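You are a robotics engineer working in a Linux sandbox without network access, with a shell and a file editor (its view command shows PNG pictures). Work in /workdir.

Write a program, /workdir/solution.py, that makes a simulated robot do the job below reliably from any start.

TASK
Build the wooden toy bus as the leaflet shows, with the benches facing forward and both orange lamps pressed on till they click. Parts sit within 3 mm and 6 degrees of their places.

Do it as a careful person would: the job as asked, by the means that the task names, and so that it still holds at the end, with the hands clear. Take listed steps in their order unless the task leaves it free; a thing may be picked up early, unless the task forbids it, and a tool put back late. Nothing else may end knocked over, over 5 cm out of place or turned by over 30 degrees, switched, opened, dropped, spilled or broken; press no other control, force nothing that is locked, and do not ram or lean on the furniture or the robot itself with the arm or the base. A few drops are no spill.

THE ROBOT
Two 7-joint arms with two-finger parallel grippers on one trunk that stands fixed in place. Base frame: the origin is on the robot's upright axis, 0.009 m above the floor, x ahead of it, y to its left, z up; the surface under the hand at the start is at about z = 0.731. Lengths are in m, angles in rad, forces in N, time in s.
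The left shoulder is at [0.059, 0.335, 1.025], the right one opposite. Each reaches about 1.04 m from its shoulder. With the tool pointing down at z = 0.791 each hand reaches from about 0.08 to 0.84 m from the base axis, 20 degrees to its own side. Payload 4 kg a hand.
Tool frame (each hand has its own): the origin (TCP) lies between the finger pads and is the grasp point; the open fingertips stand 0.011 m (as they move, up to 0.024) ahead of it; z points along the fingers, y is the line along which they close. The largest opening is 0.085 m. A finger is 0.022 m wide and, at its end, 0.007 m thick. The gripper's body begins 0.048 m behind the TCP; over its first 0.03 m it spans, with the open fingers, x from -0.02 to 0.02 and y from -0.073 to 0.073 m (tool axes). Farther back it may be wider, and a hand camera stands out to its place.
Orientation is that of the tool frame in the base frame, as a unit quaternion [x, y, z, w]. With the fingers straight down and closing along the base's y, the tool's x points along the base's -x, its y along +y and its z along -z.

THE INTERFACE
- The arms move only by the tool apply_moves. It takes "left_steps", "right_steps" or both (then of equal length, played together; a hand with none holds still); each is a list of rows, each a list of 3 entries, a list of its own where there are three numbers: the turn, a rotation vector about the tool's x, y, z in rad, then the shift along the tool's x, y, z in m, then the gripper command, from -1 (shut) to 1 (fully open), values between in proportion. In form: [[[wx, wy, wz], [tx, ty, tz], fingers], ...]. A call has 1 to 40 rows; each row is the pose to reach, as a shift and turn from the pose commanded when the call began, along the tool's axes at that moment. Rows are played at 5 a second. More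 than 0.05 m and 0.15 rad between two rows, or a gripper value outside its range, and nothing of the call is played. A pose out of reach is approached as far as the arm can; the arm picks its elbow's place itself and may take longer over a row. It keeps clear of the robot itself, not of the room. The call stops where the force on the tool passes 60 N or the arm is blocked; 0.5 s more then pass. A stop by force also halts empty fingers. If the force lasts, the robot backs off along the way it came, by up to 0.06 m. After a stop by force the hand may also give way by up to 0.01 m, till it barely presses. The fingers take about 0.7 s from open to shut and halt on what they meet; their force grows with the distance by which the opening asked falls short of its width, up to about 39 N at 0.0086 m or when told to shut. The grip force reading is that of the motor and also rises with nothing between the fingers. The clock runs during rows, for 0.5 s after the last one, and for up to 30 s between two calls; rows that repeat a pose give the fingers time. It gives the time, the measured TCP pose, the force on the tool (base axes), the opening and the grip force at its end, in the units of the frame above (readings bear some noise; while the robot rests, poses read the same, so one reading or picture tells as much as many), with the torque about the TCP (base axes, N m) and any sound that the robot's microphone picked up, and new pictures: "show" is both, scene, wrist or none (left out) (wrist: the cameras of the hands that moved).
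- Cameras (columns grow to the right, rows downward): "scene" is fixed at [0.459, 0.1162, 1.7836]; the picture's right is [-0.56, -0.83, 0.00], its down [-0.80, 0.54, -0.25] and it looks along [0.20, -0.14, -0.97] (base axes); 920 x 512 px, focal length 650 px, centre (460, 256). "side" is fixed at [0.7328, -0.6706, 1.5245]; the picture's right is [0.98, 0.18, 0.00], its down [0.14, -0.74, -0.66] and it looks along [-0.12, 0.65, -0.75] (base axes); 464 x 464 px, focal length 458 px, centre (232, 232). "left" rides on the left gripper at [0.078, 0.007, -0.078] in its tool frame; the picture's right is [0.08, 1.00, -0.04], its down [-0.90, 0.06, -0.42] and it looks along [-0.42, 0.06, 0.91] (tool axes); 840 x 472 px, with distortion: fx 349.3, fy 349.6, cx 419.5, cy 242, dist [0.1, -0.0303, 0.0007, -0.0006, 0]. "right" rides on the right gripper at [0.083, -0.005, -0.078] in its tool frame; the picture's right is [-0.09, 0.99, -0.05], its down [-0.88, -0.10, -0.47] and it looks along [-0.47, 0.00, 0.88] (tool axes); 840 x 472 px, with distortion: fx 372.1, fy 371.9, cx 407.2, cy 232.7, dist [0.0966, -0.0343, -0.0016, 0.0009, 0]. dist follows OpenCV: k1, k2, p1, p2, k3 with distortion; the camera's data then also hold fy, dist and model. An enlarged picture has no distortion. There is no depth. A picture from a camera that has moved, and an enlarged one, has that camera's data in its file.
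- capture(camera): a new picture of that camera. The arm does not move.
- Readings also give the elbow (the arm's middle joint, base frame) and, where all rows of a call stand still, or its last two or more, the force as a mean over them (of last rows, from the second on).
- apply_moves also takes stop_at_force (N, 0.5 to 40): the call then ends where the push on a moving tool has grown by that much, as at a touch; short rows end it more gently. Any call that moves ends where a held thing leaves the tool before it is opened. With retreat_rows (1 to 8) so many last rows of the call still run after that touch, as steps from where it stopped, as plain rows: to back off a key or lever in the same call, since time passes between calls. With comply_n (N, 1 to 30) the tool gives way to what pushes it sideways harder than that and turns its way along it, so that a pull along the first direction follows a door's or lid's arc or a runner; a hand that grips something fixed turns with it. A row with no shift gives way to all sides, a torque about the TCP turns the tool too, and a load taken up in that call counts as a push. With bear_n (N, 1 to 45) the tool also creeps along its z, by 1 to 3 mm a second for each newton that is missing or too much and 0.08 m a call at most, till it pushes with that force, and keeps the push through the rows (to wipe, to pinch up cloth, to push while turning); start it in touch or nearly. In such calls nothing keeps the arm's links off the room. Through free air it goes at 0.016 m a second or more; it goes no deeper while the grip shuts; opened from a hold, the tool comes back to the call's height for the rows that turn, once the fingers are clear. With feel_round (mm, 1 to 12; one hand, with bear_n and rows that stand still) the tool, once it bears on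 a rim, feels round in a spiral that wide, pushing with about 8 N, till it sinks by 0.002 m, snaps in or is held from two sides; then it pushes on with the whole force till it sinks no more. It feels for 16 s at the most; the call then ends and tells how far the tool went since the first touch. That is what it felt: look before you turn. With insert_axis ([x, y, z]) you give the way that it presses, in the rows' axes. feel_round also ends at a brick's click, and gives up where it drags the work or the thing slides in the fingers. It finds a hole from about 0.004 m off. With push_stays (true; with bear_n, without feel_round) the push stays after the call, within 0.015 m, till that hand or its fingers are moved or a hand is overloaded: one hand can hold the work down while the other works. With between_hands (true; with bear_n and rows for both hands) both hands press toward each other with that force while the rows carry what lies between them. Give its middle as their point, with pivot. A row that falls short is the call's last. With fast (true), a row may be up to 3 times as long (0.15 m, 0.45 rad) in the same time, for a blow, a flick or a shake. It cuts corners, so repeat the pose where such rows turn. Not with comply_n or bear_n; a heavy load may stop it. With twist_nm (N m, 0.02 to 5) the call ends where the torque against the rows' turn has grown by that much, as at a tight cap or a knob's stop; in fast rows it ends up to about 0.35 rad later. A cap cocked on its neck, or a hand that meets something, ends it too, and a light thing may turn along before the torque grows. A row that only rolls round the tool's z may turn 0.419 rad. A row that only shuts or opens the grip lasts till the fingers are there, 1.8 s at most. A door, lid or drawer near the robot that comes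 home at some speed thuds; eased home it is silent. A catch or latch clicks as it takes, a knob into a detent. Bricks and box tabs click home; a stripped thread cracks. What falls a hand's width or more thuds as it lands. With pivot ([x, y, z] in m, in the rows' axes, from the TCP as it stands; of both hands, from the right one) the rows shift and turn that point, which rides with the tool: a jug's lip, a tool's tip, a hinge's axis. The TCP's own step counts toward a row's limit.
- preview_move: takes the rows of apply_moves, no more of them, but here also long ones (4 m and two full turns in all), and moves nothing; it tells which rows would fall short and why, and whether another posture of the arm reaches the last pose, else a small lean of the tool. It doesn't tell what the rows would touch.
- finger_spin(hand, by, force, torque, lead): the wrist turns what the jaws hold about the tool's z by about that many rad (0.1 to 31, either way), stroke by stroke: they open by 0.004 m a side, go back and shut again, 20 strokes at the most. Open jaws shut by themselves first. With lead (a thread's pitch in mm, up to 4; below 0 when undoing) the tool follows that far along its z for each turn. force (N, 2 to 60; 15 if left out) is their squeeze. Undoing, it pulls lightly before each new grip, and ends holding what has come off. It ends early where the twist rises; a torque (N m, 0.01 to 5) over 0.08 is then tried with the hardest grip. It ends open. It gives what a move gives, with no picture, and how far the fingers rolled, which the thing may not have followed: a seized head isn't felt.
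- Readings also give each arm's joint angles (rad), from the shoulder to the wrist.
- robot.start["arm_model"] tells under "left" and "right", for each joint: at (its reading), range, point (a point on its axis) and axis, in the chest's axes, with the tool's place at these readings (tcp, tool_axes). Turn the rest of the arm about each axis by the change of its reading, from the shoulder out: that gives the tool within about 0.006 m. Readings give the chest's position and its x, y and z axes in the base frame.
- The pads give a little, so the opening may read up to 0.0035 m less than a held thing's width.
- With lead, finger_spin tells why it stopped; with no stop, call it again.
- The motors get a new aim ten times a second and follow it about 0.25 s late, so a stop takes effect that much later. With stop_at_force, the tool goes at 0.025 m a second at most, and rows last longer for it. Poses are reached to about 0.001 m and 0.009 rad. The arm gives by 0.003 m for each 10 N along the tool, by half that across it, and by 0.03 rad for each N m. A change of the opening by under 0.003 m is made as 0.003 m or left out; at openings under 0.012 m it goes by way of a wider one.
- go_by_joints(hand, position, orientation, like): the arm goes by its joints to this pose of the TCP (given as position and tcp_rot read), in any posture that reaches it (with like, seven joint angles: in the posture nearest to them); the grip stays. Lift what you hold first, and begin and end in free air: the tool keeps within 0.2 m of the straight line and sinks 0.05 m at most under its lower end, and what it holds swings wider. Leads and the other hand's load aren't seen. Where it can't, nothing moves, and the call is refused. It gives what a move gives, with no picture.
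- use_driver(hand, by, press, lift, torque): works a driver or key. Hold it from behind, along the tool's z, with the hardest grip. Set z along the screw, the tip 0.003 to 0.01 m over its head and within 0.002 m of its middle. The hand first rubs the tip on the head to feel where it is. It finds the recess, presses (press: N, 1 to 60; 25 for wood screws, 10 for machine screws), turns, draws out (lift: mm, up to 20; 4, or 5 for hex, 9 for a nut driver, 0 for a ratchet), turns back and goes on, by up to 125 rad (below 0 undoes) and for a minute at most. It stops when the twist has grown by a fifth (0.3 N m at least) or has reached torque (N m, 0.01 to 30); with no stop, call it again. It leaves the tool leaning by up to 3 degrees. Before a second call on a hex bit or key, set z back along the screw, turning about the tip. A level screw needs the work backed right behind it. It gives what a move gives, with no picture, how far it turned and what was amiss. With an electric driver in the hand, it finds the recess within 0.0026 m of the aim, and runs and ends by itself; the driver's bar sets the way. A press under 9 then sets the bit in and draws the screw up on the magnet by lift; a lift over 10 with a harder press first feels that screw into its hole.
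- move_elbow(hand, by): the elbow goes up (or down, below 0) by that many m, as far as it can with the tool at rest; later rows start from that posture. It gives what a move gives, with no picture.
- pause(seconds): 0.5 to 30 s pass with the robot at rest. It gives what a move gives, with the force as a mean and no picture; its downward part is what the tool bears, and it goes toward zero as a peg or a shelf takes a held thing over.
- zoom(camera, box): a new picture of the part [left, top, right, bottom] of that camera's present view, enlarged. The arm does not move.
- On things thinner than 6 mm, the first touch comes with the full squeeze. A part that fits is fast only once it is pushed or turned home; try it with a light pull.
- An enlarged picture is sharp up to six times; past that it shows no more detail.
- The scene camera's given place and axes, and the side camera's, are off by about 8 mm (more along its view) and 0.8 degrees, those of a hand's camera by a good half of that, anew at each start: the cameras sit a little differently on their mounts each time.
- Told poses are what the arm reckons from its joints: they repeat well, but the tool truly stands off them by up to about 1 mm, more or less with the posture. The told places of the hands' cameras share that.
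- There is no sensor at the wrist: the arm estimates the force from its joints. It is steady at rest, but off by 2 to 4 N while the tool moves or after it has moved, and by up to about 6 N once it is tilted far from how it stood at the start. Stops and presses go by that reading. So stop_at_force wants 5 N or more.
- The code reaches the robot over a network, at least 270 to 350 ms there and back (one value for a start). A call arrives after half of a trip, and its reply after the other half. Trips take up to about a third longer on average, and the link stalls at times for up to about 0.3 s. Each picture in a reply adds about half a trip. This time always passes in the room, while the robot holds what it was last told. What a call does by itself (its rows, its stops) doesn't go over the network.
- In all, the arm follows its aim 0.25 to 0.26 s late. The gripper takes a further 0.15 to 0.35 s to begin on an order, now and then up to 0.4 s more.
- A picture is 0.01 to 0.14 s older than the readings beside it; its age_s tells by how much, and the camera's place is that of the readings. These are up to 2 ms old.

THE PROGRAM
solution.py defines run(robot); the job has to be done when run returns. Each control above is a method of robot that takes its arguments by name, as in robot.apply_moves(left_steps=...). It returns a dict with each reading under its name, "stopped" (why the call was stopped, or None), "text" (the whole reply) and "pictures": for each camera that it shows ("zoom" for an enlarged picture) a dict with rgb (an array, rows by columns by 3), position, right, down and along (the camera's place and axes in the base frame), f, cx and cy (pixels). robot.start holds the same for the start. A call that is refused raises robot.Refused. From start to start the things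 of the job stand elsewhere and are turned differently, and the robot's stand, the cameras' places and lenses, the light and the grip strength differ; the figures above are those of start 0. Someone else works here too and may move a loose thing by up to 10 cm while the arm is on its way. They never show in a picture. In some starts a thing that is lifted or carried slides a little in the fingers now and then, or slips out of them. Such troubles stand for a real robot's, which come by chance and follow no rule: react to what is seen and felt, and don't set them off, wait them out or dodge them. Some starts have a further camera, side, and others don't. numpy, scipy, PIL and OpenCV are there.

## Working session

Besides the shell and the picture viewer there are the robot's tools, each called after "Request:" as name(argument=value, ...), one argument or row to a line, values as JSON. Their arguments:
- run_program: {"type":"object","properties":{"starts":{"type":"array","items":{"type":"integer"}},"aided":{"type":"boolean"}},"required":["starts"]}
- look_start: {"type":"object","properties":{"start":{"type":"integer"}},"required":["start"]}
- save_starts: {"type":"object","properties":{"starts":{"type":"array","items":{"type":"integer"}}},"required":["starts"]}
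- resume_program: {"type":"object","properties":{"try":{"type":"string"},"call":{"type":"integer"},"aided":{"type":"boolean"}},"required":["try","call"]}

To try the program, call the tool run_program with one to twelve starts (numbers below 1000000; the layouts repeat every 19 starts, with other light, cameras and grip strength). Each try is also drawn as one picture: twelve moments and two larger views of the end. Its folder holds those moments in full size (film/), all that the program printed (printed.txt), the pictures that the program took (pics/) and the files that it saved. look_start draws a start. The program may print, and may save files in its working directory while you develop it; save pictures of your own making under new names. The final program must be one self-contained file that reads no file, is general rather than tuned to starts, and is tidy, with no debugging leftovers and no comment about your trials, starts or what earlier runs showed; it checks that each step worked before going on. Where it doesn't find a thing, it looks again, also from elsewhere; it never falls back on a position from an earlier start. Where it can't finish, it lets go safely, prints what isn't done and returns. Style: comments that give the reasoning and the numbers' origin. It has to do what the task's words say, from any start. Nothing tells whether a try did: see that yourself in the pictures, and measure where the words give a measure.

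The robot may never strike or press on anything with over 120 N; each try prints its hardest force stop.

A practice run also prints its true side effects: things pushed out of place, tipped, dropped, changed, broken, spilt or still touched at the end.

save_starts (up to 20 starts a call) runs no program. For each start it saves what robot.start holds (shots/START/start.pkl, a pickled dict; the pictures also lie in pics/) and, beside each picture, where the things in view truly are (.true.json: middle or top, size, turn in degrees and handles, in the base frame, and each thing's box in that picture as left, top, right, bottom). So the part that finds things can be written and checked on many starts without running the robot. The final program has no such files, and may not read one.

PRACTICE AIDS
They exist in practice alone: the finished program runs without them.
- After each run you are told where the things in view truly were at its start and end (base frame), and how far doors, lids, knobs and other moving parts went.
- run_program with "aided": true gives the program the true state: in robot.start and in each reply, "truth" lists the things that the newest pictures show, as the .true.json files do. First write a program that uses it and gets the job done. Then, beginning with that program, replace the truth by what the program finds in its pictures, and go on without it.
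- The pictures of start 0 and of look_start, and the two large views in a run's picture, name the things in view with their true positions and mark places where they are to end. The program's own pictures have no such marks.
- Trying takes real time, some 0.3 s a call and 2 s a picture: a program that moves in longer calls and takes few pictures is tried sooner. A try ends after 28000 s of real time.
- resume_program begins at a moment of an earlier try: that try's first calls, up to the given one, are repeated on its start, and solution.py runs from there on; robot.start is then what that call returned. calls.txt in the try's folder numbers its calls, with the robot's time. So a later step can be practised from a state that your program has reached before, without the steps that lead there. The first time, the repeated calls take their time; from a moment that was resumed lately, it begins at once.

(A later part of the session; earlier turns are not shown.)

```bash
cd /workdir && sed -n 561,1100p solution.py
```

```text
    "back panel": panel("green", 60, on_both_faces(circle(66, 0), 0, 8, 40)),
    "windscreen": panel("white", 50, WINDOWS),
    "roof": roof(), "drum": drum(), "trunk": trunk(), "bale": bale(), "churn": churn(),
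    "ladder": ladder(), "sign": sign(),
}

# The steps 2 to 8 as the kit's leaflet prints them, each part with its seat on the chassis.
BENCHES = ("green bench", "red bench", "blue bench", "yellow bench")
LUGGAGE = ("drum", "trunk", "bale", "churn")
ROOF_X, ROOF_TOP = -41, 88
SEATS = {
    **{name: (x, 0, 0) for name, x in zip(BENCHES, BENCH_PLACES)},
    "left lamp": LAMP_PLACES[0], "right lamp": LAMP_PLACES[1],
    "grille": (130, 0, 0), "bonnet": (90, 0, 0),
    "back panel": (-132, 0, 0), "windscreen": (50, 0, 0),
    "roof": (ROOF_X, 0, 80),
    **{name: (ROOF_X + x, 0, ROOF_TOP) for name, x in zip(LUGGAGE, LUGGAGE_PLACES)},
    "ladder": (ROOF_X - 110, 0, ROOF_TOP), "sign": (ROOF_X + 109, 0, ROOF_TOP),
}


def fingertip(opening):
    """How far the tips stand ahead of the TCP: each finger swings on a link of 57.5 mm."""
    return np.sqrt(0.0575 ** 2 - (opening / 2 - 0.0057) ** 2) - 0.033


def pads(opening_mm):
    """The two finger pads: 22 x 37.5 x 6.5 mm, their corners rounded by 5.4 mm."""
    inner, tip = opening_mm / 2, fingertip(opening_mm * MM) / MM
    half = [(11, tip - 37.5), *((5.6 + 5.4 * np.cos(a), tip - 5.4 + 5.4 * np.sin(a))
                                for a in np.linspace(0, np.pi / 2, 5))]
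    outline = half + [(-x, z) for x, z in half[::-1]]
    return [prism("black", outline, 1, way * inner, way * (inner + 6.5)) for way in (1, -1)]


@functools.cache
def hand_shape(opening_mm):
    """Fingers, body, camera and wrist in the tool frame, traced from pictures of the hand."""
    inner, tip = opening_mm / 2, fingertip(opening_mm * MM) / MM
    links = [(inner, tip - 37), (inner + 15, tip - 37), (inner + 33, tip - 45),
             (66 + opening_mm / 16, -61 - opening_mm / 3), (40, -100), (0, -80)]
    links = np.array(links)[ConvexHull(links).vertices]
    blocks = [*pads(opening_mm), box("black", 40, 50, -102, -48),
              box("black", 26, 36, -122, -83, x=-43), box("black", 44, 42, -130, -78, x=82),
              box("white", 44, 96, -170, -135, x=58), turned("white", [(76, -101), (94, -355)])]
    for way in (1, -1):
        blocks += [box("black", 15, 7.5, tip - 38, tip - 6, y=way * (inner + 10.25)),
                   prism("black", links * (way, 1), 0, -18, 18)]
    return Shape(blocks, spacing=8 * MM)


OPEN_PADS = Shape(pads(85.2), spacing=1.5 * MM)


def hand(pose, opening):
    return Body(hand_shape(round(opening / MM)), pose)


# ---------------------------------------------------------------------------
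# Seeing: colours tell roughly where a thing is, its edges tell exactly.
# ---------------------------------------------------------------------------

# Hue and its tolerance in degrees, then the ranges of saturation and of brightness.
# They are wide, because glare pales the paint and the hand shades it.
PAINTS = {
    "red": (2, 17, 0.25, 1, 0.15, 1),
    "orange": (24, 13, 0.48, 1, 0.3, 1),
    "yellow": (48, 15, 0.34, 1, 0.3, 1),
    "green": (130, 30, 0.22, 1, 0.1, 1),
    "blue": (220, 25, 0.22, 1, 0.1, 1),
    "brown": (25, 25, 0.2, 1, 0.1, 0.7),
    "straw": (40, 16, 0.25, 0.65, 0.3, 1),
    "wood": (32, 22, 0.25, 0.65, 0.3, 1),
    "silver": (0, 360, 0, 0.16, 0.28, 1),
    "white": (0, 360, 0, 0.15, 0.45, 1),
    "black": (0, 360, 0, 1, 0, 0.25),
}
TABLE_GREEN = np.array([0.555, 0.64, 0.53])  # Gives a rough white balance; paper then refines it.

# How a thing may differ from a guess, as standard deviations of shift and turn.
SNUG = np.diag([0.5 * MM, 0.5 * MM, 0.5 * MM, 0.01, 0.01, 0.01])
STANDING = np.diag([0.01, 0.01, 0.7 * MM, 0.003, 0.003, 0.2])
FLOATING = np.diag([0.02, 0.02, 0.03, 0.01, 0.01, 0.2])
ASKEW = np.diag([0.005, 0.005, MM, 0.04, 0.04, 0.06])
TUMBLED = np.diag([0.01, 0.01, 0.01, 0.3, 0.3, 0.3])
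# A true pose agrees with a picture by 0.6 to 0.9, a wrong thing seldom by over 0.45.
SURE, LIKELY, FAINT = 0.62, 0.45, 0.35


def likeness(rgb, colour):
    hue, tolerance, pale, rich, dark, bright = PAINTS[colour]
    h, s, v = cv2.split(cv2.cvtColor(rgb, cv2.COLOR_RGB2HSV))
    misses = ((np.abs((h - hue + 180) % 360 - 180) - tolerance) / 8 + 0.5,
              np.maximum(pale - s, s - rich) / 0.08, np.maximum(dark - v, v - bright) / 0.15)
    return np.prod(np.clip(1 - np.array(misses), 0, 1), axis=0)


class View:
    """A picture without distortion, its camera's pose, and the bodies that blind it."""

    def __init__(self, rgb, pose, focal, centre, blinds=()):
        self.rgb, self.pose, self.focal, self.centre = rgb, pose, focal, centre
        self.blinds = list(blinds)
        self.size = np.array(rgb.shape[1::-1])
        self.layers = {}

    @property
    def eye(self):
        return self.pose[:3, 3]

    def project(self, points):
        seen = (points - self.eye) @ self.pose[:3, :3]
        return self.centre + self.focal * seen[..., :2] / np.maximum(seen[..., 2:], 1e-3)

    def on_level(self, pixels, z):
        rays = np.insert((pixels - self.centre) / self.focal, 2, 1, axis=-1) @ self.pose[:3, :3].T
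        return self.eye + rays * (z - self.eye[2]) / np.minimum(rays[..., 2:], -1e-3)

    def shows(self, points):
        pixels = self.project(points)
        return ((pixels >= 3) & (pixels < self.size - 3)).all(axis=-1)

    def grain(self, point):
        """The size of a pixel at that point."""
        return length(point - self.eye) / self.focal

    def sample(self, image, points):
        pixels = self.project(points).astype(np.float32)
        if not pixels.size:
            return np.zeros(pixels.shape[:-1] + image.shape[2:])
        values = cv2.remap(image, pixels.reshape(len(pixels), -1, 2), None, cv2.INTER_LINEAR,
                           borderMode=cv2.BORDER_REPLICATE)
        return values.reshape(pixels.shape[:-1] + image.shape[2:])

    def lab(self, blur=1):
        level = int(np.clip(round(np.log2(blur)), 0, 3))
        if level not in self.layers:
            lab = cv2.cvtColor(self.rgb, cv2.COLOR_RGB2Lab)
            self.layers[level] = cv2.GaussianBlur(lab, (0, 0), 0.7 * 2 ** level)
        return self.layers[level]

    def paint(self, colour):
        """How much each pixel looks like that paint, from 0 to 1."""
        if colour not in self.layers:
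            seen = cv2.blur(self.rgb, (3, 3))
            # In strong light red is the first to clip, which turns orange into yellow. There the
            # colour is also tried with green and blue dimmed against it.
            red, least = seen[..., :1], seen.min(axis=2, keepdims=True)
            clipped = red > max(0.85, 0.95 * red.max())
            mended = seen / (1 + clipped * (red - least) * np.float32([0, 0.65, 0.65]))
            self.layers[colour] = np.maximum(likeness(seen, colour), likeness(mended, colour))
        return self.layers[colour]

    def close_up(self, point, cell, cells):
        """The view turned to the point, with pixels of the size cell there, and which are real."""
        along = unit(point - self.eye)
        right = unit(np.cross(self.pose[:3, 1], along))
        pose = frame(np.column_stack([right, np.cross(along, right), along]), self.eye)
        steps = cell * np.arange(-cells, cells + 1)
        grid = point + steps[:, None] * right + steps[:, None, None] * pose[:3, 1]
        smooth = cv2.blur(self.rgb, (int(cell / self.grain(point)) | 1,) * 2)
        return View(self.sample(smooth, grid), pose, length(point - self.eye) / cell,
                    np.array([cells, cells])), self.shows(grid)

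    def covered(self, bodies, colour=None):
        """The pixels that the bodies and the blinds take up, or their blocks of that colour."""
        mask = np.zeros(self.size[::-1], np.uint8)
        for body in (*bodies, *self.blinds):
            for block in body.shape.blocks:
                corners = body.world(block.corners)
                in_front = ((corners - self.eye) @ self.pose[:3, 2]).min() > 0.01
                if in_front and colour in (None, block.colour):
                    cv2.fillConvexPoly(mask, cv2.convexHull(np.int32(self.project(corners))), 1)
        return mask > 0

    def screens(self, body, others):
        return [other for other in (*others, *self.blinds) if other.may_hide(body, self.eye)]

    def edges(self, body, others, blinded=True):
        screens = self.screens(body, others) if blinded else []
        points, across, weights = body.edges_from(self.eye, screens)
        inside = self.shows(points)
        return points[inside], across[inside], weights[inside]

    def extent(self, bodies, others):
        """How many of the bodies' edge points the picture shows."""
        return sum(len(self.edges(body, others)[0]) for body in bodies)

    def share(self, body, others):
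        """How much of the body the picture shows, from 0 to 1."""
        return self.extent([body], others) / max(1, len(body.edges_from(self.eye)[0]))

    def skin(self, body, others):
        points, colours = body.skin_from(self.eye, self.screens(body, others))
        inside = self.shows(points)
        return points[inside], colours[inside]

    def edge_offsets(self, points, across, reach):
        """How far across each edge point the picture has its edge, and how clear that is."""
        if not len(points):
            return np.zeros(0), np.zeros(0)
        grain = self.grain(points.mean(axis=0))
        step = max(0.7 * grain, reach / 8)
        count = max(3, round(reach / step))
        offsets = step * np.arange(-count - 2, count + 3)
        lines = points[:, None] + offsets[:, None] * across[:, None]
        profile = self.sample(self.lab(step / grain), lines)
        contrast = length(profile[:, 2:] - profile[:, :-2])
        before, here, after = contrast[:, :-2], contrast[:, 1:-1], contrast[:, 2:]
        # A parabola through each peak places it between the samples.
        offsets = offsets[2:-2] + step * (after - before) / np.maximum(
            2 * (2 * here - before - after), 1e-6)
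        # The cameras' grain stays under 2 units of Lab.
        strength = ((here > before) & (here >= after) & (here > 2)) * here / (here + 8)
        best = np.arange(len(points)), np.argmax(
            strength * np.exp(-(offsets / (count * step)) ** 2), axis=1)
        return offsets[best] * (strength[best] > 0), strength[best]


def edge_rates(points, across, centre):
    """How far a twist about the centre moves each edge point across its edge."""
    return np.hstack([across, np.cross(points - centre, across)])


def robust_step(rates, offsets, weights, state, reach):
    """A Gauss-Newton step that discounts stray edges.

    The unknowns count in their own standard deviations, and state is where they stand.
    An edge point is trusted to 1 mm only, as its neighbours share its error.
    """
    step = np.zeros(len(state))
    for tolerance in reach * np.array([1, 0.5, 0.3, 0.25, 0.25, 0.25]):
        trust = weights / (1 + ((offsets - rates @ step) / tolerance) ** 2) / MM ** 2
        step = np.linalg.solve(rates.T @ (rates * trust[:, None]) + np.eye(len(state)),
                               rates.T @ (trust * offsets) - state)
    return step


def fit(bodies, views, others, freedom, reach):
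    """Move the bodies as one till their edges lie on those of the pictures.

    The columns of freedom are the twists that they may make, one standard deviation each.
    """
    state = np.zeros(6)
    centre = bodies[0].middle
    while reach > 0.7 * MM:
        rows = []
        for view, body in itertools.product(views, bodies):
            points, across, weights = view.edges(body, [*others, *bodies])
            offsets, strength = view.edge_offsets(points, across, reach)
            rows.append((edge_rates(points, across, centre) @ freedom, offsets, weights * strength))
        step = robust_step(*map(np.concatenate, zip(*rows)), state, reach)
        state += step
        bodies = moved(bodies, about(centre, freedom @ step))
        reach *= 0.7
    return bodies


def edge_agreement(bodies, views, others, known=0 * Y):
    """The share of the bodies' edges that the pictures show where they should be.

    Edges count less where they only tell the place along a direction in which it is known.
    """
    rows = []
    for view, body in itertools.product(views, bodies):
        points, across, kinds = view.edges(body, [*others, *bodies])
        tolerance = max(0.7 * MM, 0.9 * view.grain(body.middle))
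        offsets, strength = view.edge_offsets(points, across, 2.5 * tolerance)
        rows.append((kinds, kinds * (1 - 0.6 * (across @ known) ** 2),
                     np.minimum(2.5 * strength, 1) * np.exp(-(offsets / tolerance) ** 2)))
    kinds, weights, found = map(np.concatenate, zip(*rows))
    # A few points count for little. A hole that shows may be all that tells a part's underside.
    marks = found[kinds == MARK]
    return weights @ found / (weights.sum() + 5) + 0.1 * (marks - 0.5).sum() / (len(marks) + 5)


def colour_agreement(bodies, views, others):
    """The share of the bodies' surface that has its paint's colour in the pictures."""
    matches = [np.zeros(3)]
    for view, body in itertools.product(views, bodies):
        points, colours = view.skin(body, [*others, *bodies])
        matches += [view.sample(view.paint(colour), points[colours == colour])
                    for colour in set(colours)]
    return np.concatenate(matches).mean()


def agreement(bodies, views, others):
    """How well the pictures bear the bodies out, from 0 to 1, by edges and by colour."""
    colour = colour_agreement(bodies, views, others)
    return edge_agreement(bodies, views, others) * min(1.0, 0.25 + colour)


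def fit_in_hand(body, tool, view, others):
    """Fit a held part. The pads let it slide along the tool's x and z, and swivel about its y."""
    axes, pinch = tool[:3, :3], apply(tool, 0.014 * Z)
    ways = np.kron(np.eye(2), axes)
    ways[:3, 3:] = np.cross(axes.T, body.middle - pinch).T

    def rated(found):
        # Seen edge on, a thin part fits many poses, of which a slide toward the tips is likeliest.
        across, _, down = (apply(found.pose @ inverse(body.pose), pinch) - pinch) @ axes
        oddness = (length(twist_between(body.pose, found.pose)[3:]) / 0.1
                   + abs(across) / 0.012 + max(0, -down) / 0.006)
        return edge_agreement([found], [view], others, axes[:, 1]) - 0.12 * min(1, oddness)

    # One camera judges distance to 2 mm at best, while the fingers take a part within 0.5 mm.
    # So a part is believed to sit as it was taken, unless another pose is clearly better.
    found, = fit([body], [view], others, ways * (*[0.5 * MM] * 3, 0.01, 0.02, 0.01), 3 * MM)
    results = [(rated(found) + 0.1, found)]
    for swivel, sag in itertools.product((0, 0.15, -0.15, 0.35, -0.35), (0, 0.006, 0.012, -0.006)):
        if max(results, key=first)[0] > 0.88:
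            break
        guess = moved([body], about(pinch, np.concatenate([sag * axes[:, 2], swivel * axes[:, 1]])))
        found, = fit(guess, [view], others, ways * (3 * MM, 0.5 * MM, 3 * MM, 0.01, 0.08, 0.01), 5 * MM)
        results.append((rated(found), found))
    return max(results, key=first)[1]


def score_maps(trials, view, others, reach, fineness):
    """How well each trial, a list of bodies, matches the picture at each shift within reach.

    All trials have the same middle. Gives their maps, and a view with the maps' pixels.
    """
    bodies = trials[0]
    centre, cell = bodies[0].middle, max(bodies[0].radius / fineness, 0.8 * MM)
    span = int(reach / cell) + 1
    cells = int(max(length(body.middle - centre) + body.radius for body in bodies) / cell) + span + 4
    patch, real = view.close_up(centre, cell, cells)
    # One layer for the edges of each of eight directions, and one for each paint.
    down, right = np.gradient(patch.lab(), axis=(0, 1))
    slopes = np.array([length(np.cos(a) * right + np.sin(a) * down) for a in np.pi * np.arange(8) / 8])
    steepest = slopes.max(axis=0) + 1e-6
    colours = sorted({colour for body in bodies for colour in body.shape.skin_colours})
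    layers = np.array([*((slopes / steepest) ** 6 * steepest / (steepest + 4)),
                       *map(patch.paint, colours)], np.float32)
    layers[:, ~real] = 0.2  # Beyond the picture, nothing speaks for or against.
    windows = np.lib.stride_tricks.sliding_window_view(layers, (2 * span + 1,) * 2, axis=(1, 2))

    def total(layer, points, weights):
        column, row = np.clip(np.round(patch.project(points)).astype(int) - span, 0, 2 * (cells - span)).T
        return np.tensordot(weights / (weights.sum() + 5), windows[layer, row, column], 1)

    maps = []
    for trial in trials:
        screens = [view.screens(body, [*others, *trial]) for body in trial]
        points, across, weights, skin, paints = map(np.concatenate, zip(*(
            body.edges_from(view.eye, screen) + body.skin_from(view.eye, screen)
            for body, screen in zip(trial, screens))))
        normal = patch.project(points + MM * across) - patch.project(points)
        direction = np.round(np.arctan2(normal[:, 1], normal[:, 0]) * 8 / np.pi).astype(int) % 8
        maps.append(total(direction, points, weights)
                    + 0.4 * total(8 + np.searchsorted(colours, paints), skin, np.ones(len(skin))))
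    return np.float32(maps), View(maps[0], patch.pose, patch.focal, np.array([span, span]))


def search(bodies, view, others, reach, angles):
    """Slide and turn the bodies on their level; gives (score, bodies) for each angle."""
    centre = bodies[0].middle
    trials = [moved(bodies, spun(centre, angle)) for angle in angles]
    maps, window = score_maps(trials, view, others, reach, fineness=22)
    pixels = np.array([np.unravel_index(scores.argmax(), scores.shape)[::-1] for scores in maps])
    return [(scores.max(), moved(trial, frame(origin=place - centre)))
            for scores, trial, place in zip(maps, trials, window.on_level(pixels, centre[2]))]


def best_fits(guesses, views, others, freedom, reach):
    """Each guess fitted, as (agreement, bodies), the best first."""
    fits = [fit(guess, views, others, freedom, reach) for guess in guesses]
    return sorted(((agreement(found, views, others), found) for found in fits), key=first, reverse=True)


def locate(bodies, view, others, freedom, reach):
    """The best pose within reach, in any heading, as (agreement, bodies).

    Benches, lamps, roof and chassis look nearly the same from both ends, so the best
    guess and its opposite are both fitted before they are compared.
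    """
    results = search(bodies, view, others, reach, 2 * np.pi * np.arange(48) / 48)
    best = max(range(48), key=lambda i: results[i][0])
    opposite = max((i % 48 for i in range(best + 22, best + 27)), key=lambda i: results[i][0])
    return best_fits([results[best][1], results[opposite][1]], [view], others, freedom,
                     max(3 * MM, bodies[0].radius / 12))[0]


def locate_askew(body, views, others, floor):
    """Poses near the body's at any angle, from several views, as (agreement, bodies), the best first."""
    # The golden angle spreads directions evenly over a sphere.
    downs = [rotation(2.4 * i * Z) @ (np.sqrt(1 - z * z), 0, z)
             for i, z in enumerate(np.linspace(-1, 1, 80))]
    trials = [[body.centred(body.middle, turn(angle * Z) @ tipped(down))]
              for down in (X, -X, Y, -Y, *downs) for angle in np.arange(24) * np.pi / 12]
    shifts = MM * lattice(*[range(-36, 37, 4)] * 3)
    lowest = np.array([trial.corners()[:, 2].min() for trial, in trials])
    total = np.float32(np.add.outer(lowest, shifts[:, 2]) > floor - 6 * MM)
    for view in views:
        maps, window = score_maps(trials, view, [], 0.06, fineness=12)
        pixels = np.clip(window.project(body.middle + shifts), 0, window.size - 1)
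        column, row = np.round(pixels).astype(int).T
        total += maps[:, row, column]
    guesses = [moved(trials[i], frame(origin=shifts[total[i].argmax()]))
               for i in np.argsort(total.max(axis=1))[-60:]]
    reach = max(3 * MM, body.radius / 8)
    results = best_fits(guesses, views, others, TUMBLED, reach)
    # Many parts have about the same outline when they are turned over.
    _, (found,) = results[0]
    flips = [[found.centred(found.middle, turn(quarters * np.pi / 2 * axis))]
             for axis in found.pose[:3, :3].T for quarters in (1, 2, 3)]
    return sorted(results + best_fits(flips, views, others, TUMBLED, reach), key=first, reverse=True)


def peaks(heap, least):
    """The pixels at which a map has its peaks, the highest first."""
    rows, columns = np.nonzero((heap == ndimage.maximum_filter(heap, 7)) & (heap > least))
    return np.column_stack([columns, rows])[np.argsort(-heap[rows, columns])]


def blobs(view, body, others):
    """Places beside the others where the body's middle may be, by its colours alone."""
    _, colours = body.skin_from(body.middle + unit(X + Y + 4 * Z))
    level = body.middle[2]
    size = 0.4 * body.radius / view.grain(view.on_level(view.size / 2, level))
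    shrink = max(1.0, size / 3)
    lab = np.uint8(view.lab() + (0, 128, 128))
    # Green and silver are near the table's own colour: it counts how a spot stands out.
    around = cv2.medianBlur(lab, min(255, int(8 * size) | 1))
    contrast = np.minimum(length(lab - around.astype(np.float32)) / 8 + (size > 20), 1)
    contrast *= ~view.covered(others)
    heap = 1.0
    for colour in set(colours):
        small = cv2.resize((0.1 + view.paint(colour)) * contrast, None, fx=1 / shrink,
                           fy=1 / shrink, interpolation=cv2.INTER_AREA)
        spot = (ndimage.gaussian_filter(small, size / shrink)
                - 0.8 * ndimage.gaussian_filter(small, 2.5 * size / shrink))
        heap = heap * np.maximum(spot, 0) ** np.mean(colours == colour)
    return view.on_level((peaks(heap, 0.005) + 0.5) * shrink - 0.5, level)


class Camera:
    """A camera, with what has been learnt of its colour cast and of how it truly sits."""

    def __init__(self, robot, name, arm=None):
        self.robot, self.name, self.arm = robot, name, arm
        self.first = robot.start["pictures"][name]
        self.carried = inverse(self.carrier()) @ camera_pose(self.first)
        self.mount = np.eye(4)
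        # The told places are off by about 8 mm and 0.8 degrees, a hand's by a good half of that.
        self.doubt = np.repeat([0.008, 0.014], 3) * (0.6 if arm else 1)
        self.gain = np.ones(3)

    def carrier(self):
        return self.arm.pose if self.arm else np.eye(4)

    def balance(self, seen, true):
        self.gain *= unit(true) / unit(seen)

    def view_of(self, picture):
        arm = self.arm
        return View(np.clip(picture["rgb"] * self.gain / 255, 0, 1).astype(np.float32),
                    camera_pose(picture) @ self.mount, picture["f"],
                    np.array([picture["cx"], picture["cy"]]) - 0.5,
                    [hand(arm.pose, arm.width), *moved(arm.load, arm.pose)] if arm else [])

    def enlarge(self, low, high):
        box = [int(edge) for edge in (*low, *high)]
        return self.view_of(self.robot.zoom(camera=self.name, box=box)["pictures"]["zoom"])

    def shoot(self, points=None):
        """An enlarged picture of the points; of the whole field if none are given."""
        size = np.array(self.first["rgb"].shape[1::-1])
        if points is None:
            return self.enlarge((0, 0), size)
        seen = apply(inverse(self.carrier() @ self.carried @ self.mount), points)
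        pixels = np.clip(self.first["f"] * seen[:, :2] / np.maximum(seen[:, 2:], 0.01)
                         + (self.first["cx"], self.first["cy"]), 0, size)
        half = size / 2 * np.clip(1.15 * (np.ptp(pixels, axis=0) / size).max(), 0.25, 1)
        middle = np.clip((pixels.min(axis=0) + pixels.max(axis=0)) / 2, half, size - half)
        return self.enlarge(middle - half, middle + half)

    def overview(self):
        """The whole field, then its four overlapping quarters."""
        size = np.array(self.first["rgb"].shape[1::-1])
        return [self.shoot(), *(self.enlarge(size * corner, size * corner + size * 0.58)
                                for corner in itertools.product((0, 0.42), repeat=2))]


def calibrate(sightings):
    """Find the chassis' pose and size and the cameras' mounts, all at once.

    A sighting is a camera, its view and the chassis as found in that view alone.
    """
    cameras = list(dict.fromkeys(camera for camera, _, _ in sightings))
    last = sightings[-1][2]
    chassis = last.at(turn(heading(last.pose) * Z, last.pose[:3, 3]))
    told = [view.pose @ inverse(camera.mount) for camera, view, _ in sightings]
    # Each view has a slack of its own, as the tool stands up to 1 mm off its told pose.
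    # At first that takes up all by which the view disagrees with the last.
    slack = np.array([twist_between(view.pose, chassis.pose @ inverse(found.pose) @ view.pose)
                      for _, view, found in sightings])
    doubt = np.concatenate([[0.02, 0.02, 0.02, 0.001, 0.001, 0.1, 0.05],
                            *(camera.doubt for camera in cameras),
                            np.tile(np.repeat([0.5 * MM, 0.002], 3), len(sightings))])
    first_slack = 7 + 6 * len(cameras)
    total = np.concatenate([np.zeros(first_slack), slack.ravel()])
    for reach in MM * np.array([6, 6, 5, 4, 3, 2, 1.5, 1, 1, 1]):
        body = Body(CHASSIS, nudged(chassis.pose, total[:6]), chassis.scale + total[6])
        for camera, twist in zip(cameras, total[7:first_slack].reshape(-1, 6)):
            camera.mount = turn(twist[3:], twist[:3])
        rows = []
        for i, (camera, view, _) in enumerate(sightings):
            mount, own = 7 + 6 * cameras.index(camera), first_slack + 6 * i
            view.pose = nudged(told[i] @ camera.mount, total[own:own + 6])
            points, across, weights = view.edges(body, [])
            offsets, strength = view.edge_offsets(points, across, reach)
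            own_axes = np.kron(np.eye(2), view.pose[:3, :3])
            rates = np.zeros((len(points), len(doubt)))
            rates[:, :6] = edge_rates(points, across, body.pose[:3, 3])
            rates[:, 6] = ((points - body.pose[:3, 3]) * across).sum(axis=1)
            rates[:, own:own + 6] = -edge_rates(points, across, view.eye)
            rates[:, mount:mount + 6] = rates[:, own:own + 6] @ own_axes
            rows.append((rates * doubt, offsets, weights * strength))
            if camera.arm and reach < 4 * MM:
                # The open pads tie the camera to the fingers, whatever the arm's errors.
                fingers = Body(OPEN_PADS, view.pose @ inverse(camera.carried @ camera.mount))
                points, across, weights = view.edges(fingers, [], blinded=False)
                offsets, strength = view.edge_offsets(points, across, reach)
                rates = np.zeros((len(points), len(doubt)))
                rates[:, mount:mount + 6] = -edge_rates(points, across, view.eye) @ own_axes
                rows.append((rates * doubt, offsets, weights * strength))
        total += doubt * robust_step(*map(np.concatenate, zip(*rows)), total / doubt, reach)
    if np.abs(total / doubt)[first_slack:].max() > 6:  # No error of the arm is that large.
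        raise Setback("the chassis has moved between the pictures")
    return body


# ---------------------------------------------------------------------------
# The arms
# ---------------------------------------------------------------------------

WIDEST = 0.085
EMPTY = 0.004  # No part is thinner than 7 mm.
```

```bash
cd /workdir && sed -n 1101,1600p solution.py
```

```text
NEAREST = 0.25  # A wrist keeps this far ahead, as the robot's chest ends at x = 0.15.


class Arm:
    """One arm: its kinematics, its latest readings and its moves."""

    def __init__(self, robot, side):
        self.robot, self.side = robot, side
        start = robot.start
        model = start["arm_model"][side]
        chest = frame(np.array(start["chest axes"]).T, start["chest position"])
        self.reference = np.array(model["at"])
        self.limits = np.array(model["range"])
        self.limits[3, 0] = 0.2  # A straighter elbow adds under 4 mm of reach, and jerks.
        self.limits[5, 0] = 0.05  # A wrist bent backward comes round again only in a wide swing.
        self.points = apply(chest, np.array(model["point"]))
        self.axes = unit(np.array(model["axis"]) @ chest[:3, :3].T)
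        self.tool = chest @ frame(np.array(model["tool_axes"]).T, model["tcp"])
        self.shoulder = self.points[1]
        self.wrist = apply(inverse(self.tool), self.points[5])
        self.opening = WIDEST
        self.parked = False
        self.way_back = []
        self.barred = []  # The tops of routes that have proved blocked for the part at hand.
        self.load = []
        self.clicked = False
        self.read(start)
        self.aim, self.readings = self.pose, 1

    def read(self, reply):
        side = self.side
        self.reply = reply
        self.pose = frame(Rotation.from_quat(reply[side + "_tcp_rot"]).as_matrix(),
                          reply[side + "_position"])
        self.joints = np.array(reply[side + "_joint angles"])
        self.width = reply[side + "_grip_width"]
        self.clicked |= bool(re.search("heard:.*(snap|click)", reply["text"]))

    def forward(self, joints):
        """The tool's pose, and a point and the direction of each joint's axis."""
        spin, shift, points, axes = np.eye(3), np.zeros(3), [], []
        for point, axis, angle in zip(self.points, self.axes, joints - self.reference):
            points.append(spin @ point + shift)
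            axes.append(spin @ axis)
            spin = spin @ rotation(axis * angle)
            shift = points[-1] - spin @ point
        return frame(spin, shift) @ self.tool, np.array(points), np.array(axes)

    def slack(self, joints):
        return min((joints - self.limits[:, 0]).min(), (self.limits[:, 1] - joints).min())

    def crowded(self, elbow):
        """Whether the elbow would be over the trunk."""
        return max(elbow[0], elbow[1] * np.sign(self.shoulder[1])) < 0.15

    def stretch(self, pose):
        return length(apply(pose, self.wrist) - self.shoulder)

    def postures(self, pose):
        """Joint angles with the elbow up that reach the pose, the roomiest first."""
        upright, _, axes = self.forward(np.zeros(7))
        signs = np.sign(axes.sum(axis=1))  # Upright, the axes lie along z, y, z, y, z, y, z.
        wrist = apply(pose, self.wrist)
        bearing = np.arctan2(*(wrist - self.shoulder)[1::-1])
        found = []
        for swivel in (0, -0.5, 0.5, -1, 1):
            joints = np.array([signs[0] * bearing, 0.7, swivel, 1.3, 0, 0, 0])
            free = [0, 1, 3]
            for _ in range(9):
                tool, points, axes = self.forward(joints)
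                miss = wrist - apply(tool, self.wrist)
                if length(miss) < 0.5 * MM:
                    break
                rates = np.cross(axes[free], points[5] - points[free]).T
                joints[free] += np.clip(np.linalg.lstsq(rates, miss, rcond=1e-3)[0], -0.6, 0.6)
            if length(miss) >= 0.5 * MM or self.crowded(points[3]):
                continue
            spin = upright[:3, :3] @ tool[:3, :3].T @ pose[:3, :3] @ upright[:3, :3].T
            roll, bend = np.arctan2(spin[1, 2], spin[0, 2]), np.arccos(np.clip(spin[2, 2], -1, 1))
            last = heading(rotation(-bend * Y) @ rotation(-roll * Z) @ spin)
            found.append(np.concatenate([joints[:4], signs[4:] * (roll, bend, last)]))
        found = [joints for joints in found if self.slack(joints) > 0.1]
        return sorted(found, key=lambda q: 0.2 * abs(q[2]) + 0.1 * abs(q[4])
                      - min(self.slack(q), 0.6))

    def rehearse(self, joints, path):
        """The postures along a path, or None where it runs into a joint's end.

        Rows move the joints as little as they can, which the pseudo-inverse reproduces.
        """
        postures = []
        for pose in path:
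            before = joints
            for _ in range(2):
                tool, points, axes = self.forward(joints)
                rates = np.vstack([np.cross(axes, tool[:3, 3] - points).T, axes.T])
                joints = joints + rates.T @ np.linalg.solve(
                    rates @ rates.T + 1e-5 * np.eye(6), twist_between(tool, pose))
            jerk = np.abs(joints - before).max()
            if self.slack(joints) < 0.06 or jerk > 0.6 or self.crowded(points[3]):
                return None
            postures.append(joints)
        return postures

    def play(self, path, **options):
        """Go through the poses; False where the robot stopped or fell short."""
        fingers = 2 * min(self.opening / WIDEST, 1) - 1
        for begin in range(0, len(path), 40):
            poses = path[begin:begin + 40]
            steps = [inverse(self.aim) @ pose for pose in poses]
            rows = [[rotation_vector(step).tolist(), step[:3, 3].tolist(), float(fingers)]
                    for step in steps]
            self.read(self.robot.apply_moves(**{self.side + "_steps": rows}, **options))
            if self.reply["stopped"] or "out of reach" in self.reply["text"]:
                self.aim, self.readings = self.pose, 0
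                return False
            # Rows count from the commanded pose, which is not told. After a stop it is taken as
            # the mean of the readings since, as each of them is off by about 0.4 mm.
            self.readings += 1
            self.aim = nudged(poses[-1], twist_between(poses[-1], self.pose) / self.readings)
        return True

    def go(self, path):
        if not self.play(path):
            raise Setback(f"the {self.side} arm was stopped ({self.reply['stopped']})")

    def wipe(self, path, force, **options):
        """Go through the poses while pushing down with that force."""
        self.play(path, bear_n=force, insert_axis=(-self.aim[2, :3]).tolist(), **options)
        self.aim, self.readings = self.pose, 0

    def bear_down(self, force):
        """Push down for 1.5 s, giving way sideways so that nothing jams."""
        self.wipe([self.aim] * 8, force, comply_n=2)

    def set_opening(self, opening):
        self.opening = opening
        self.play([self.aim] * 3)

    def swing(self, pose, joints):
        """Go by joints; False where the robot finds no way."""
        try:
            self.read(self.robot.go_by_joints(
                hand=self.side, position=pose[:3, 3].tolist(), like=joints.tolist(),
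                orientation=Rotation.from_matrix(pose[:3, :3]).as_quat().tolist()))
        except self.robot.Refused:
            return False
        if self.reply["stopped"]:
            self.aim, self.readings = self.pose, 0
            raise Setback(f"the {self.side} arm was stopped ({self.reply['stopped']})")
        self.aim, self.readings = pose, 20
        return True

    def rise(self):
        """Go back up the route on which the hand came down, slowly at first."""
        higher = [pose for pose in self.way_back if pose[2, 3] > self.aim[2, 3] + 5 * MM]
        if higher:
            self.go(straight(self.aim, higher[0], 0.008) + higher[1:])
        self.way_back = []


# ---------------------------------------------------------------------------
# What is known of the workplace
# ---------------------------------------------------------------------------

def resized(body, eye, level):
    """The body that looks the same from the eye, but has its origin on that level."""
    ratio = (level - eye[2]) / (body.pose[2, 3] - eye[2])
    return Body(body.shape, frame(body.pose[:3, :3], eye + ratio * (body.pose[:3, 3] - eye)),
                ratio * body.scale)


def on(base, name, place):
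    """The part of that name, at a place (mm) on the chassis or the rack."""
    return Body(PARTS[name].shape, frame(base.pose[:3, :3], base.world(np.array(place) * MM)), base.scale)


class Workplace:
    """The table and the things on it, as last seen."""

    def __init__(self):
        self.table = 0.735  # The task gives this to about 1 cm; the hands' cameras then measure it.
        self.scale = 0.97
        self.outline = None
        self.things = {}
        self.riders = {"chassis": [], "rack": []}
        self.askew = set()
        self.held = None
        self.handled = collections.Counter()
        self.last_seen = 0.6 * X

    def group(self, name):
        """The name, and those of the parts that move with it."""
        return [name, *self.riders.get(name, ())]

    def bodies(self, names):
        return [self.things[name] for name in names]

    def without(self, *names):
        return [body for name, body in self.things.items() if name not in names]

    def loose(self):
        """The parts that lie about; large and gaudy ones first, as they are surest to be found."""
        placed = [*self.riders["chassis"], *self.riders["rack"], self.held]
        return sorted((name for name in PARTS if name not in placed),
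                      key=lambda name: ("green" in name, -PARTS[name].shape.radius))

    def lose(self, name):
        """Note that a part has left its place."""
        self.last_seen = self.things.pop(name).middle
        self.askew.discard(name)
        self.handled[name] += 1
        self.riders["rack"] = [rider for rider in self.riders["rack"] if rider != name]

    def freedom(self, name):
        return ASKEW if name in self.askew or name in self.riders["rack"] else STANDING

    def inland(self, point):
        """How far the point lies inside the table's edge."""
        return cv2.pointPolygonTest(self.outline, (float(point[0]), float(point[1])), True)

    def credit(self, body, views, others):
        """1 for a body that stands free and in sight, down to 0 for one that is buried or hidden.

        The few edges that such a pose leaves to be seen would fit almost anywhere.
        """
        shape = body.shape
        core = body.world(shape.skin - 3.5 * MM * shape.skin_normals)  # Allows for errors of seeing.
        inside = [other.shape.distance(other.local(core)) < 0 for other in others
                  if length(other.middle - body.middle) < other.radius + body.radius]
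        buried = np.any([core[:, 2] < self.table, *inside], axis=0).mean()  # A tenon is up to a third.
        seen = max(view.share(body, others) for view in views)
        return np.clip(1.7 - 2 * buried, 0, 1) * min(1.0, 2 * seen)

    def table_colour(self, views):
        """The table's colour in the pictures: it is most of the greener half of what lies ahead."""
        grid = lattice(np.arange(0.4, 0.9, 0.01), np.arange(-0.7, 0.7, 0.01), [self.table])
        samples = [view.sample(view.rgb, grid[view.shows(grid)]) for view in views]
        colours = unit(np.vstack(samples) + 0.01)
        greenness = np.log(colours) @ (-1, 2, -1)
        return np.median(colours[greenness >= np.median(greenness)], axis=0)

    def bare(self, view):
        """The pixels of the table's tint. That lies 0.08 from grey, whatever the camera's cast."""
        tint = unit(cv2.blur(view.rgb, (3, 3)) / self.table_colour([view]))
        return length(tint - unit(np.ones(3))) < 0.037

    def find_table(self, view):
        green = ndimage.binary_opening(ndimage.median_filter(self.bare(view), 3), iterations=3)
        labels, _ = ndimage.label(ndimage.binary_closing(green, iterations=4))
        pixels = np.argwhere(labels == np.bincount(labels[labels > 0]).argmax())[::7, ::-1]
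        self.outline = cv2.convexHull(np.float32(view.on_level(pixels, self.table)[:, :2]))

    def hunt(self, bodies, views, others, freedom=STANDING, count=7):
        """Look for the bodies all over the first view; the others show parts of it larger."""
        lead = bodies[0]
        places = [place for place in blobs(views[0], lead, others) if self.inland(place) > 0]
        best = 0.0, bodies
        for place in places[:count]:
            rim = place + 1.2 * lead.radius * np.array([X, -X, Y, -Y])
            view = max(views, key=lambda view: (view.shows(rim).sum(), view.focal))
            trial = moved(bodies, frame(origin=place - lead.middle))
            score, found = locate(trial, view, others, freedom, 0.6 * lead.radius)
            if freedom is STANDING:
                score *= self.credit(found[0], [view], others)
            if score > best[0] and view.shows(found[0].corners()).mean() > 0.6:
                best = score, found
            if best[0] > SURE + 0.1:
                break
        return best

    def find_chassis(self, view):
        """A first guess from the scene camera alone, or None."""
        level = self.table + self.scale * DECK_HEIGHT
        guess = Body(CHASSIS, frame(origin=level * Z), self.scale)
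        score, (chassis,) = self.hunt([guess], [view], [], FLOATING)
        return resized(chassis, view.eye, level) if score > LIKELY else None

    def find_leaflet(self, view):
        """The tent card is where fine print is densest. It comes in sizes of its own."""
        light = view.lab()[..., 0]
        ink = np.float32(light < 0.75 * ndimage.grey_closing(light, 7)) * (
            ndimage.maximum_filter(light, 9) > np.percentile(light, 60))
        guess = Body(LEAFLET, frame(origin=self.table * Z))
        density = ndimage.gaussian_filter(ink, 0.07 / view.grain(self.things["chassis"].middle))
        places = view.on_level(np.indices(view.size).T, guess.middle[2]).reshape(-1, 3)
        behind = places[:, 0] > self.things["chassis"].middle[0] + 0.15
        place = places[np.argmax(density.ravel() * behind)]
        pose = shifted(guess.pose, place - guess.middle)
        others, found = self.without("leaflet"), []
        for scale in np.geomspace(0.9, 1.35, 8):
            bodies = [Body(LEAFLET, pose, scale)]
            for reach, angles in ((0.18, np.linspace(-1, 1, 21)), (0.08, np.linspace(-0.2, 0.2, 9))):
                _, bodies = max(search(bodies, view, others, reach, angles), key=first)
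            bodies = fit(bodies, [view], others, FLOATING, 0.025)
            found.append((agreement(bodies, [view], others), bodies[0]))
        score, leaflet = max(found, key=first)
        self.things["leaflet"] = resized(leaflet, view.eye, self.table)
        return score

    def find_rack(self, views):
        if "rack" in self.things:
            self.follow("rack", views[:1])
            return
        rack = Body(RACK, frame(origin=self.table * Z), self.scale)
        parts = [on(rack, name, place) for name, place in RACK_PLACES.items()]
        score, bodies = self.hunt([rack, *parts], views, self.without(*RACK_PLACES))
        if score > LIKELY:
            self.riders["rack"] = list(RACK_PLACES)
            self.things.update(zip(self.group("rack"), bodies))

    def find_part(self, name, views):
        """Look for a loose part: where it was, then anywhere on the table, on any side.

        It is taken to be where it was until it is clearly seen elsewhere. Gives the agreement.
        """
        part, others = PARTS[name], self.without(name)
        best, known = 0.0, self.things.get(name)
        if known is None and name in RACK_PLACES and "rack" in self.things:
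            known = on(self.things["rack"], name, RACK_PLACES[name])
        if known:
            found = fit([known], views[-4:], others, self.freedom(name), 6 * MM)
            best = agreement(found, views[-4:], others)
            if best > LIKELY:
                best, self.things[name] = best + 0.1, found[0]
        for rest in part.rests:
            if best > SURE:
                break
            score, found = self.hunt([part.lying(rest, self.table, self.scale)], views, others)
            if score > max(best, LIKELY + 0.1 * (name in self.things)):
                best, self.things[name] = score, found[0]
                self.askew.discard(name)
        return best

    def suspects(self, name, view):
        """Spots of the part's colours that nothing known accounts for, the likeliest first."""
        shape, others = PARTS[name].shape, self.without(name)
        grain = view.grain(view.on_level(view.size / 2, self.table))
        strange = np.max([view.paint(colour) for colour in set(shape.skin_colours) - {"wood"}], axis=0)
        strange *= ~self.bare(view) & ~view.covered([self.things["leaflet"]])
        for colour in PAINTS:
            known = ndimage.maximum_filter(view.covered(others, colour), round(0.008 / grain))
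            strange *= 1 - known * view.paint(colour)
        # What falls comes to rest within 0.1 m as a rule, but it may bounce or roll much further.
        places = view.on_level(np.indices(view.size).T, self.table)
        nearness = 1 / (1 + length((places - self.last_seen)[..., :2]) / 0.1)
        heap = cv2.GaussianBlur(strange, (0, 0), 0.3 * shape.radius / grain)
        for pixel in peaks(heap * nearness, 0.02):
            if self.inland(view.on_level(pixel, self.table)) > 0.01:
                yield self.landing(name, view.eye, view.on_level(pixel, self.table))

    def landing(self, name, start, end):
        """About where the part's middle is, if it lies on the first thing on a line down."""
        slope = (end - start) / (end[2] - start[2])
        points = end + np.outer(self.table + np.arange(0.25, 0, -0.005) - end[2], slope)
        surfaces = cKDTree(np.vstack([body.cloud() for body in self.without(name)]))
        met = next(iter(points[surfaces.query(points)[0] < 0.008]), points[-1])
        return met + min(0.35 * PARTS[name].shape.radius, 0.02) * slope

    def refit(self, views):
        """Refit bus and rack where the views show them; a falling part may have shoved them."""
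        for base in self.riders:
            if base in self.things and views[-1].extent([self.things[base]], []) > 100:
                group = self.bodies(self.group(base))
                self.move(base, group[0].pose, fit(group, views, [], STANDING, 8 * MM)[0].pose)

    def examine(self, name, spot, views):
        """Look for a part at the spot, flat on the table or else at any angle.

        Gives the best agreement and the body that has it, which is noted if it is sure.
        """
        part = PARTS[name]
        # A loose neighbour that does not show in its place has been knocked aside.
        others = [body for other, body in self.things.items()
                  if length(body.middle - spot) < body.radius + 0.15
                  and (other not in self.loose() or agreement([body], views, []) > 0.15)]

        def best(results):
            return max(((score * self.credit(found, views, others), found)
                        for score, (found,) in results[:30]), key=first)

        guesses = [locate([self.lying_at(part, rest, spot)], view, others, STANDING, 0.035)[1]
                   for rest in part.rests for view in views]
        score, found = flat = best(best_fits(guesses, views, others, STANDING, 3 * MM))
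        if score < SURE + 0.15:
            guess = Body(part.shape, np.eye(4), self.scale).centred(spot)
            score, found = max(flat, best(locate_askew(guess, views, others, self.table)),
                               key=lambda result: result[0] + 0.05 * (result is flat))
        if score > SURE - 0.05:
            self.things[name] = found
            (self.askew.discard if found is flat[1] else self.askew.add)(name)
        return score, found

    def lying_at(self, part, rest, spot):
        body = part.lying(rest, self.table, self.scale)
        return body.at(shifted(body.pose, (*spot[:2], 0)))

    def settle(self, name, view):
        """Refit a part that does not lie flat. In the rack's slots, parts lean by up to 5 degrees."""
        body = self.things[name]
        across, along, _ = body.pose[:3, :3].T
        foot = body.world(body.shape.corners[:, 2].min() * Z)
        guesses = [moved([body], about(foot, np.concatenate([shift * across, lean * along])))
                   for shift in (0, 0.006, -0.006) for lean in (0, 0.08, -0.08)]
        return best_fits(guesses, [view], self.without(name), ASKEW, 4 * MM)[0]

    def watch(self, wanted, view):
        """Note what has been moved within 0.15 m of where a hand's camera looks."""
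        centre = view.on_level(view.centre, self.table)
        if wanted in self.riders["rack"]:
            self.follow("rack", [view], reach=8 * MM)
            for name in self.riders["rack"]:
                score, (found,) = self.settle(name, view)
                if score > SURE:
                    self.things[name] = found
        for name in self.loose():
            body = self.things.get(name)
            if (name != wanted and body and length(body.middle - centre) < 0.15
                    and view.share(body, self.without(name)) > 0.7):
                self.find_part(name, [view])

    def confirm(self, name, view):
        """Settle from close by how a part lies; False if it is not there."""
        body, part, others = self.things[name], PARTS[name], self.without(name)
        if self.freedom(name) is ASKEW:
            score, found = self.settle(name, view)
        else:
            score, found = locate([body], view, others, STANDING, 0.012)
            for rest in part.rests if score < 0.8 or name in self.handled else ():
                rival = locate([self.lying_at(part, rest, body.middle)], view, others, STANDING, 0.015)
                score, found = max((score, found), rival, key=first)
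        self.things[name] = found[0]
        if score < LIKELY:
            self.lose(name)
        return score >= LIKELY

    def seated(self, name, views):
        """Whether the part is seen in its seat, well within the 3 mm and 6 degrees asked for."""
        seat, others = self.seat(name), self.without(name)
        snug = fit([seat], views, others, SNUG, 2 * MM)
        free = fit([seat], views, others, TUMBLED / 3, 6 * MM)
        # The free fit also follows the picture's errors, so it has to be clearly the better.
        gain = edge_agreement(free, views, others) - edge_agreement(snug, views, others)
        found, = free if gain > 0.1 else snug
        angle = length(twist_between(PARTS[name].nearest_alike(seat.pose, found.pose), found.pose)[3:])
        right = length(found.middle - seat.middle) < 2.3 * MM and angle < 0.08
        self.things[name] = seat if right else found
        self.askew.add(name)
        # Shade and glare dull the colours, so only their plain absence counts.
        if (edge_agreement([found], views, others) < LIKELY
                or colour_agreement([found], views, others) < 0.08):
            self.lose(name)
            return False
        return right

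    def seat(self, name):
        return on(self.things["chassis"], name, SEATS[name])

    def move(self, name, old, new):
        """Move a thing and its riders as one of them has moved, from one pose to the other."""
        motion = about(old[:3, 3], twist_between(old, new))
        for member in self.group(name):
            self.things[member], = moved([self.things[member]], motion)

    def follow(self, name, views, members=None, reach=4 * MM):
        """Refine a thing's pose from the pictures; if it is not there, look around for it.

        Only the given members of its group are looked at. Gives the agreement.
        """
        members = members or self.group(name)
        bodies, others = self.bodies(members), self.without(*members)
        found = fit(bodies, views, others, STANDING, reach)
        score = agreement(found, views[-1:], others)
        results = [(score, found, bodies)]
        bodies, others = self.bodies(self.group(name)), self.without(*self.group(name))
        if score < SURE:
            # A shove does not turn a thing end for end, however alike its two ends look.
            _, guess = max(search(bodies, views[-1], others, 0.11, np.linspace(-1.3, 1.3, 21)), key=first)
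            score, found = best_fits([guess], views[-1:], others, STANDING, bodies[0].radius / 12)[0]
            results.append((score - 0.05, found, bodies))
        if max(results, key=first)[0] < LIKELY:
            results.append((*self.hunt(bodies, views[-1:], others, count=3), bodies))
        score, found, bodies = max(results, key=first)
        if score >= LIKELY:
            self.move(name, bodies[0].pose, found[0].pose)
        return score


# ---------------------------------------------------------------------------
# Planning: which hand takes a part in which grip, and on which way.
# ---------------------------------------------------------------------------

Grip = collections.namedtuple("Grip", "cost pose width")  # pose: the tool in the part's frame.
# A route runs from the carrying height down to the grip; joints is the posture at its top.
Route = collections.namedtuple("Route", "cost arm body path joints opening")
Plan = collections.namedtuple("Plan", "cost arm grip pick put final")
FAR, NEAR, HOVER = -6, -3, -2  # Places on a route's path from which the camera looks.
STEEPEST = 1.1  # Leaning further than this, the hand's body comes too near the table.
EYE = np.array([0.08, 0, -0.078])  # About where a hand's camera rides in the tool frame.
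SIGHT = unit(0.022 * Z - EYE)  # From there to the fingertips.
```

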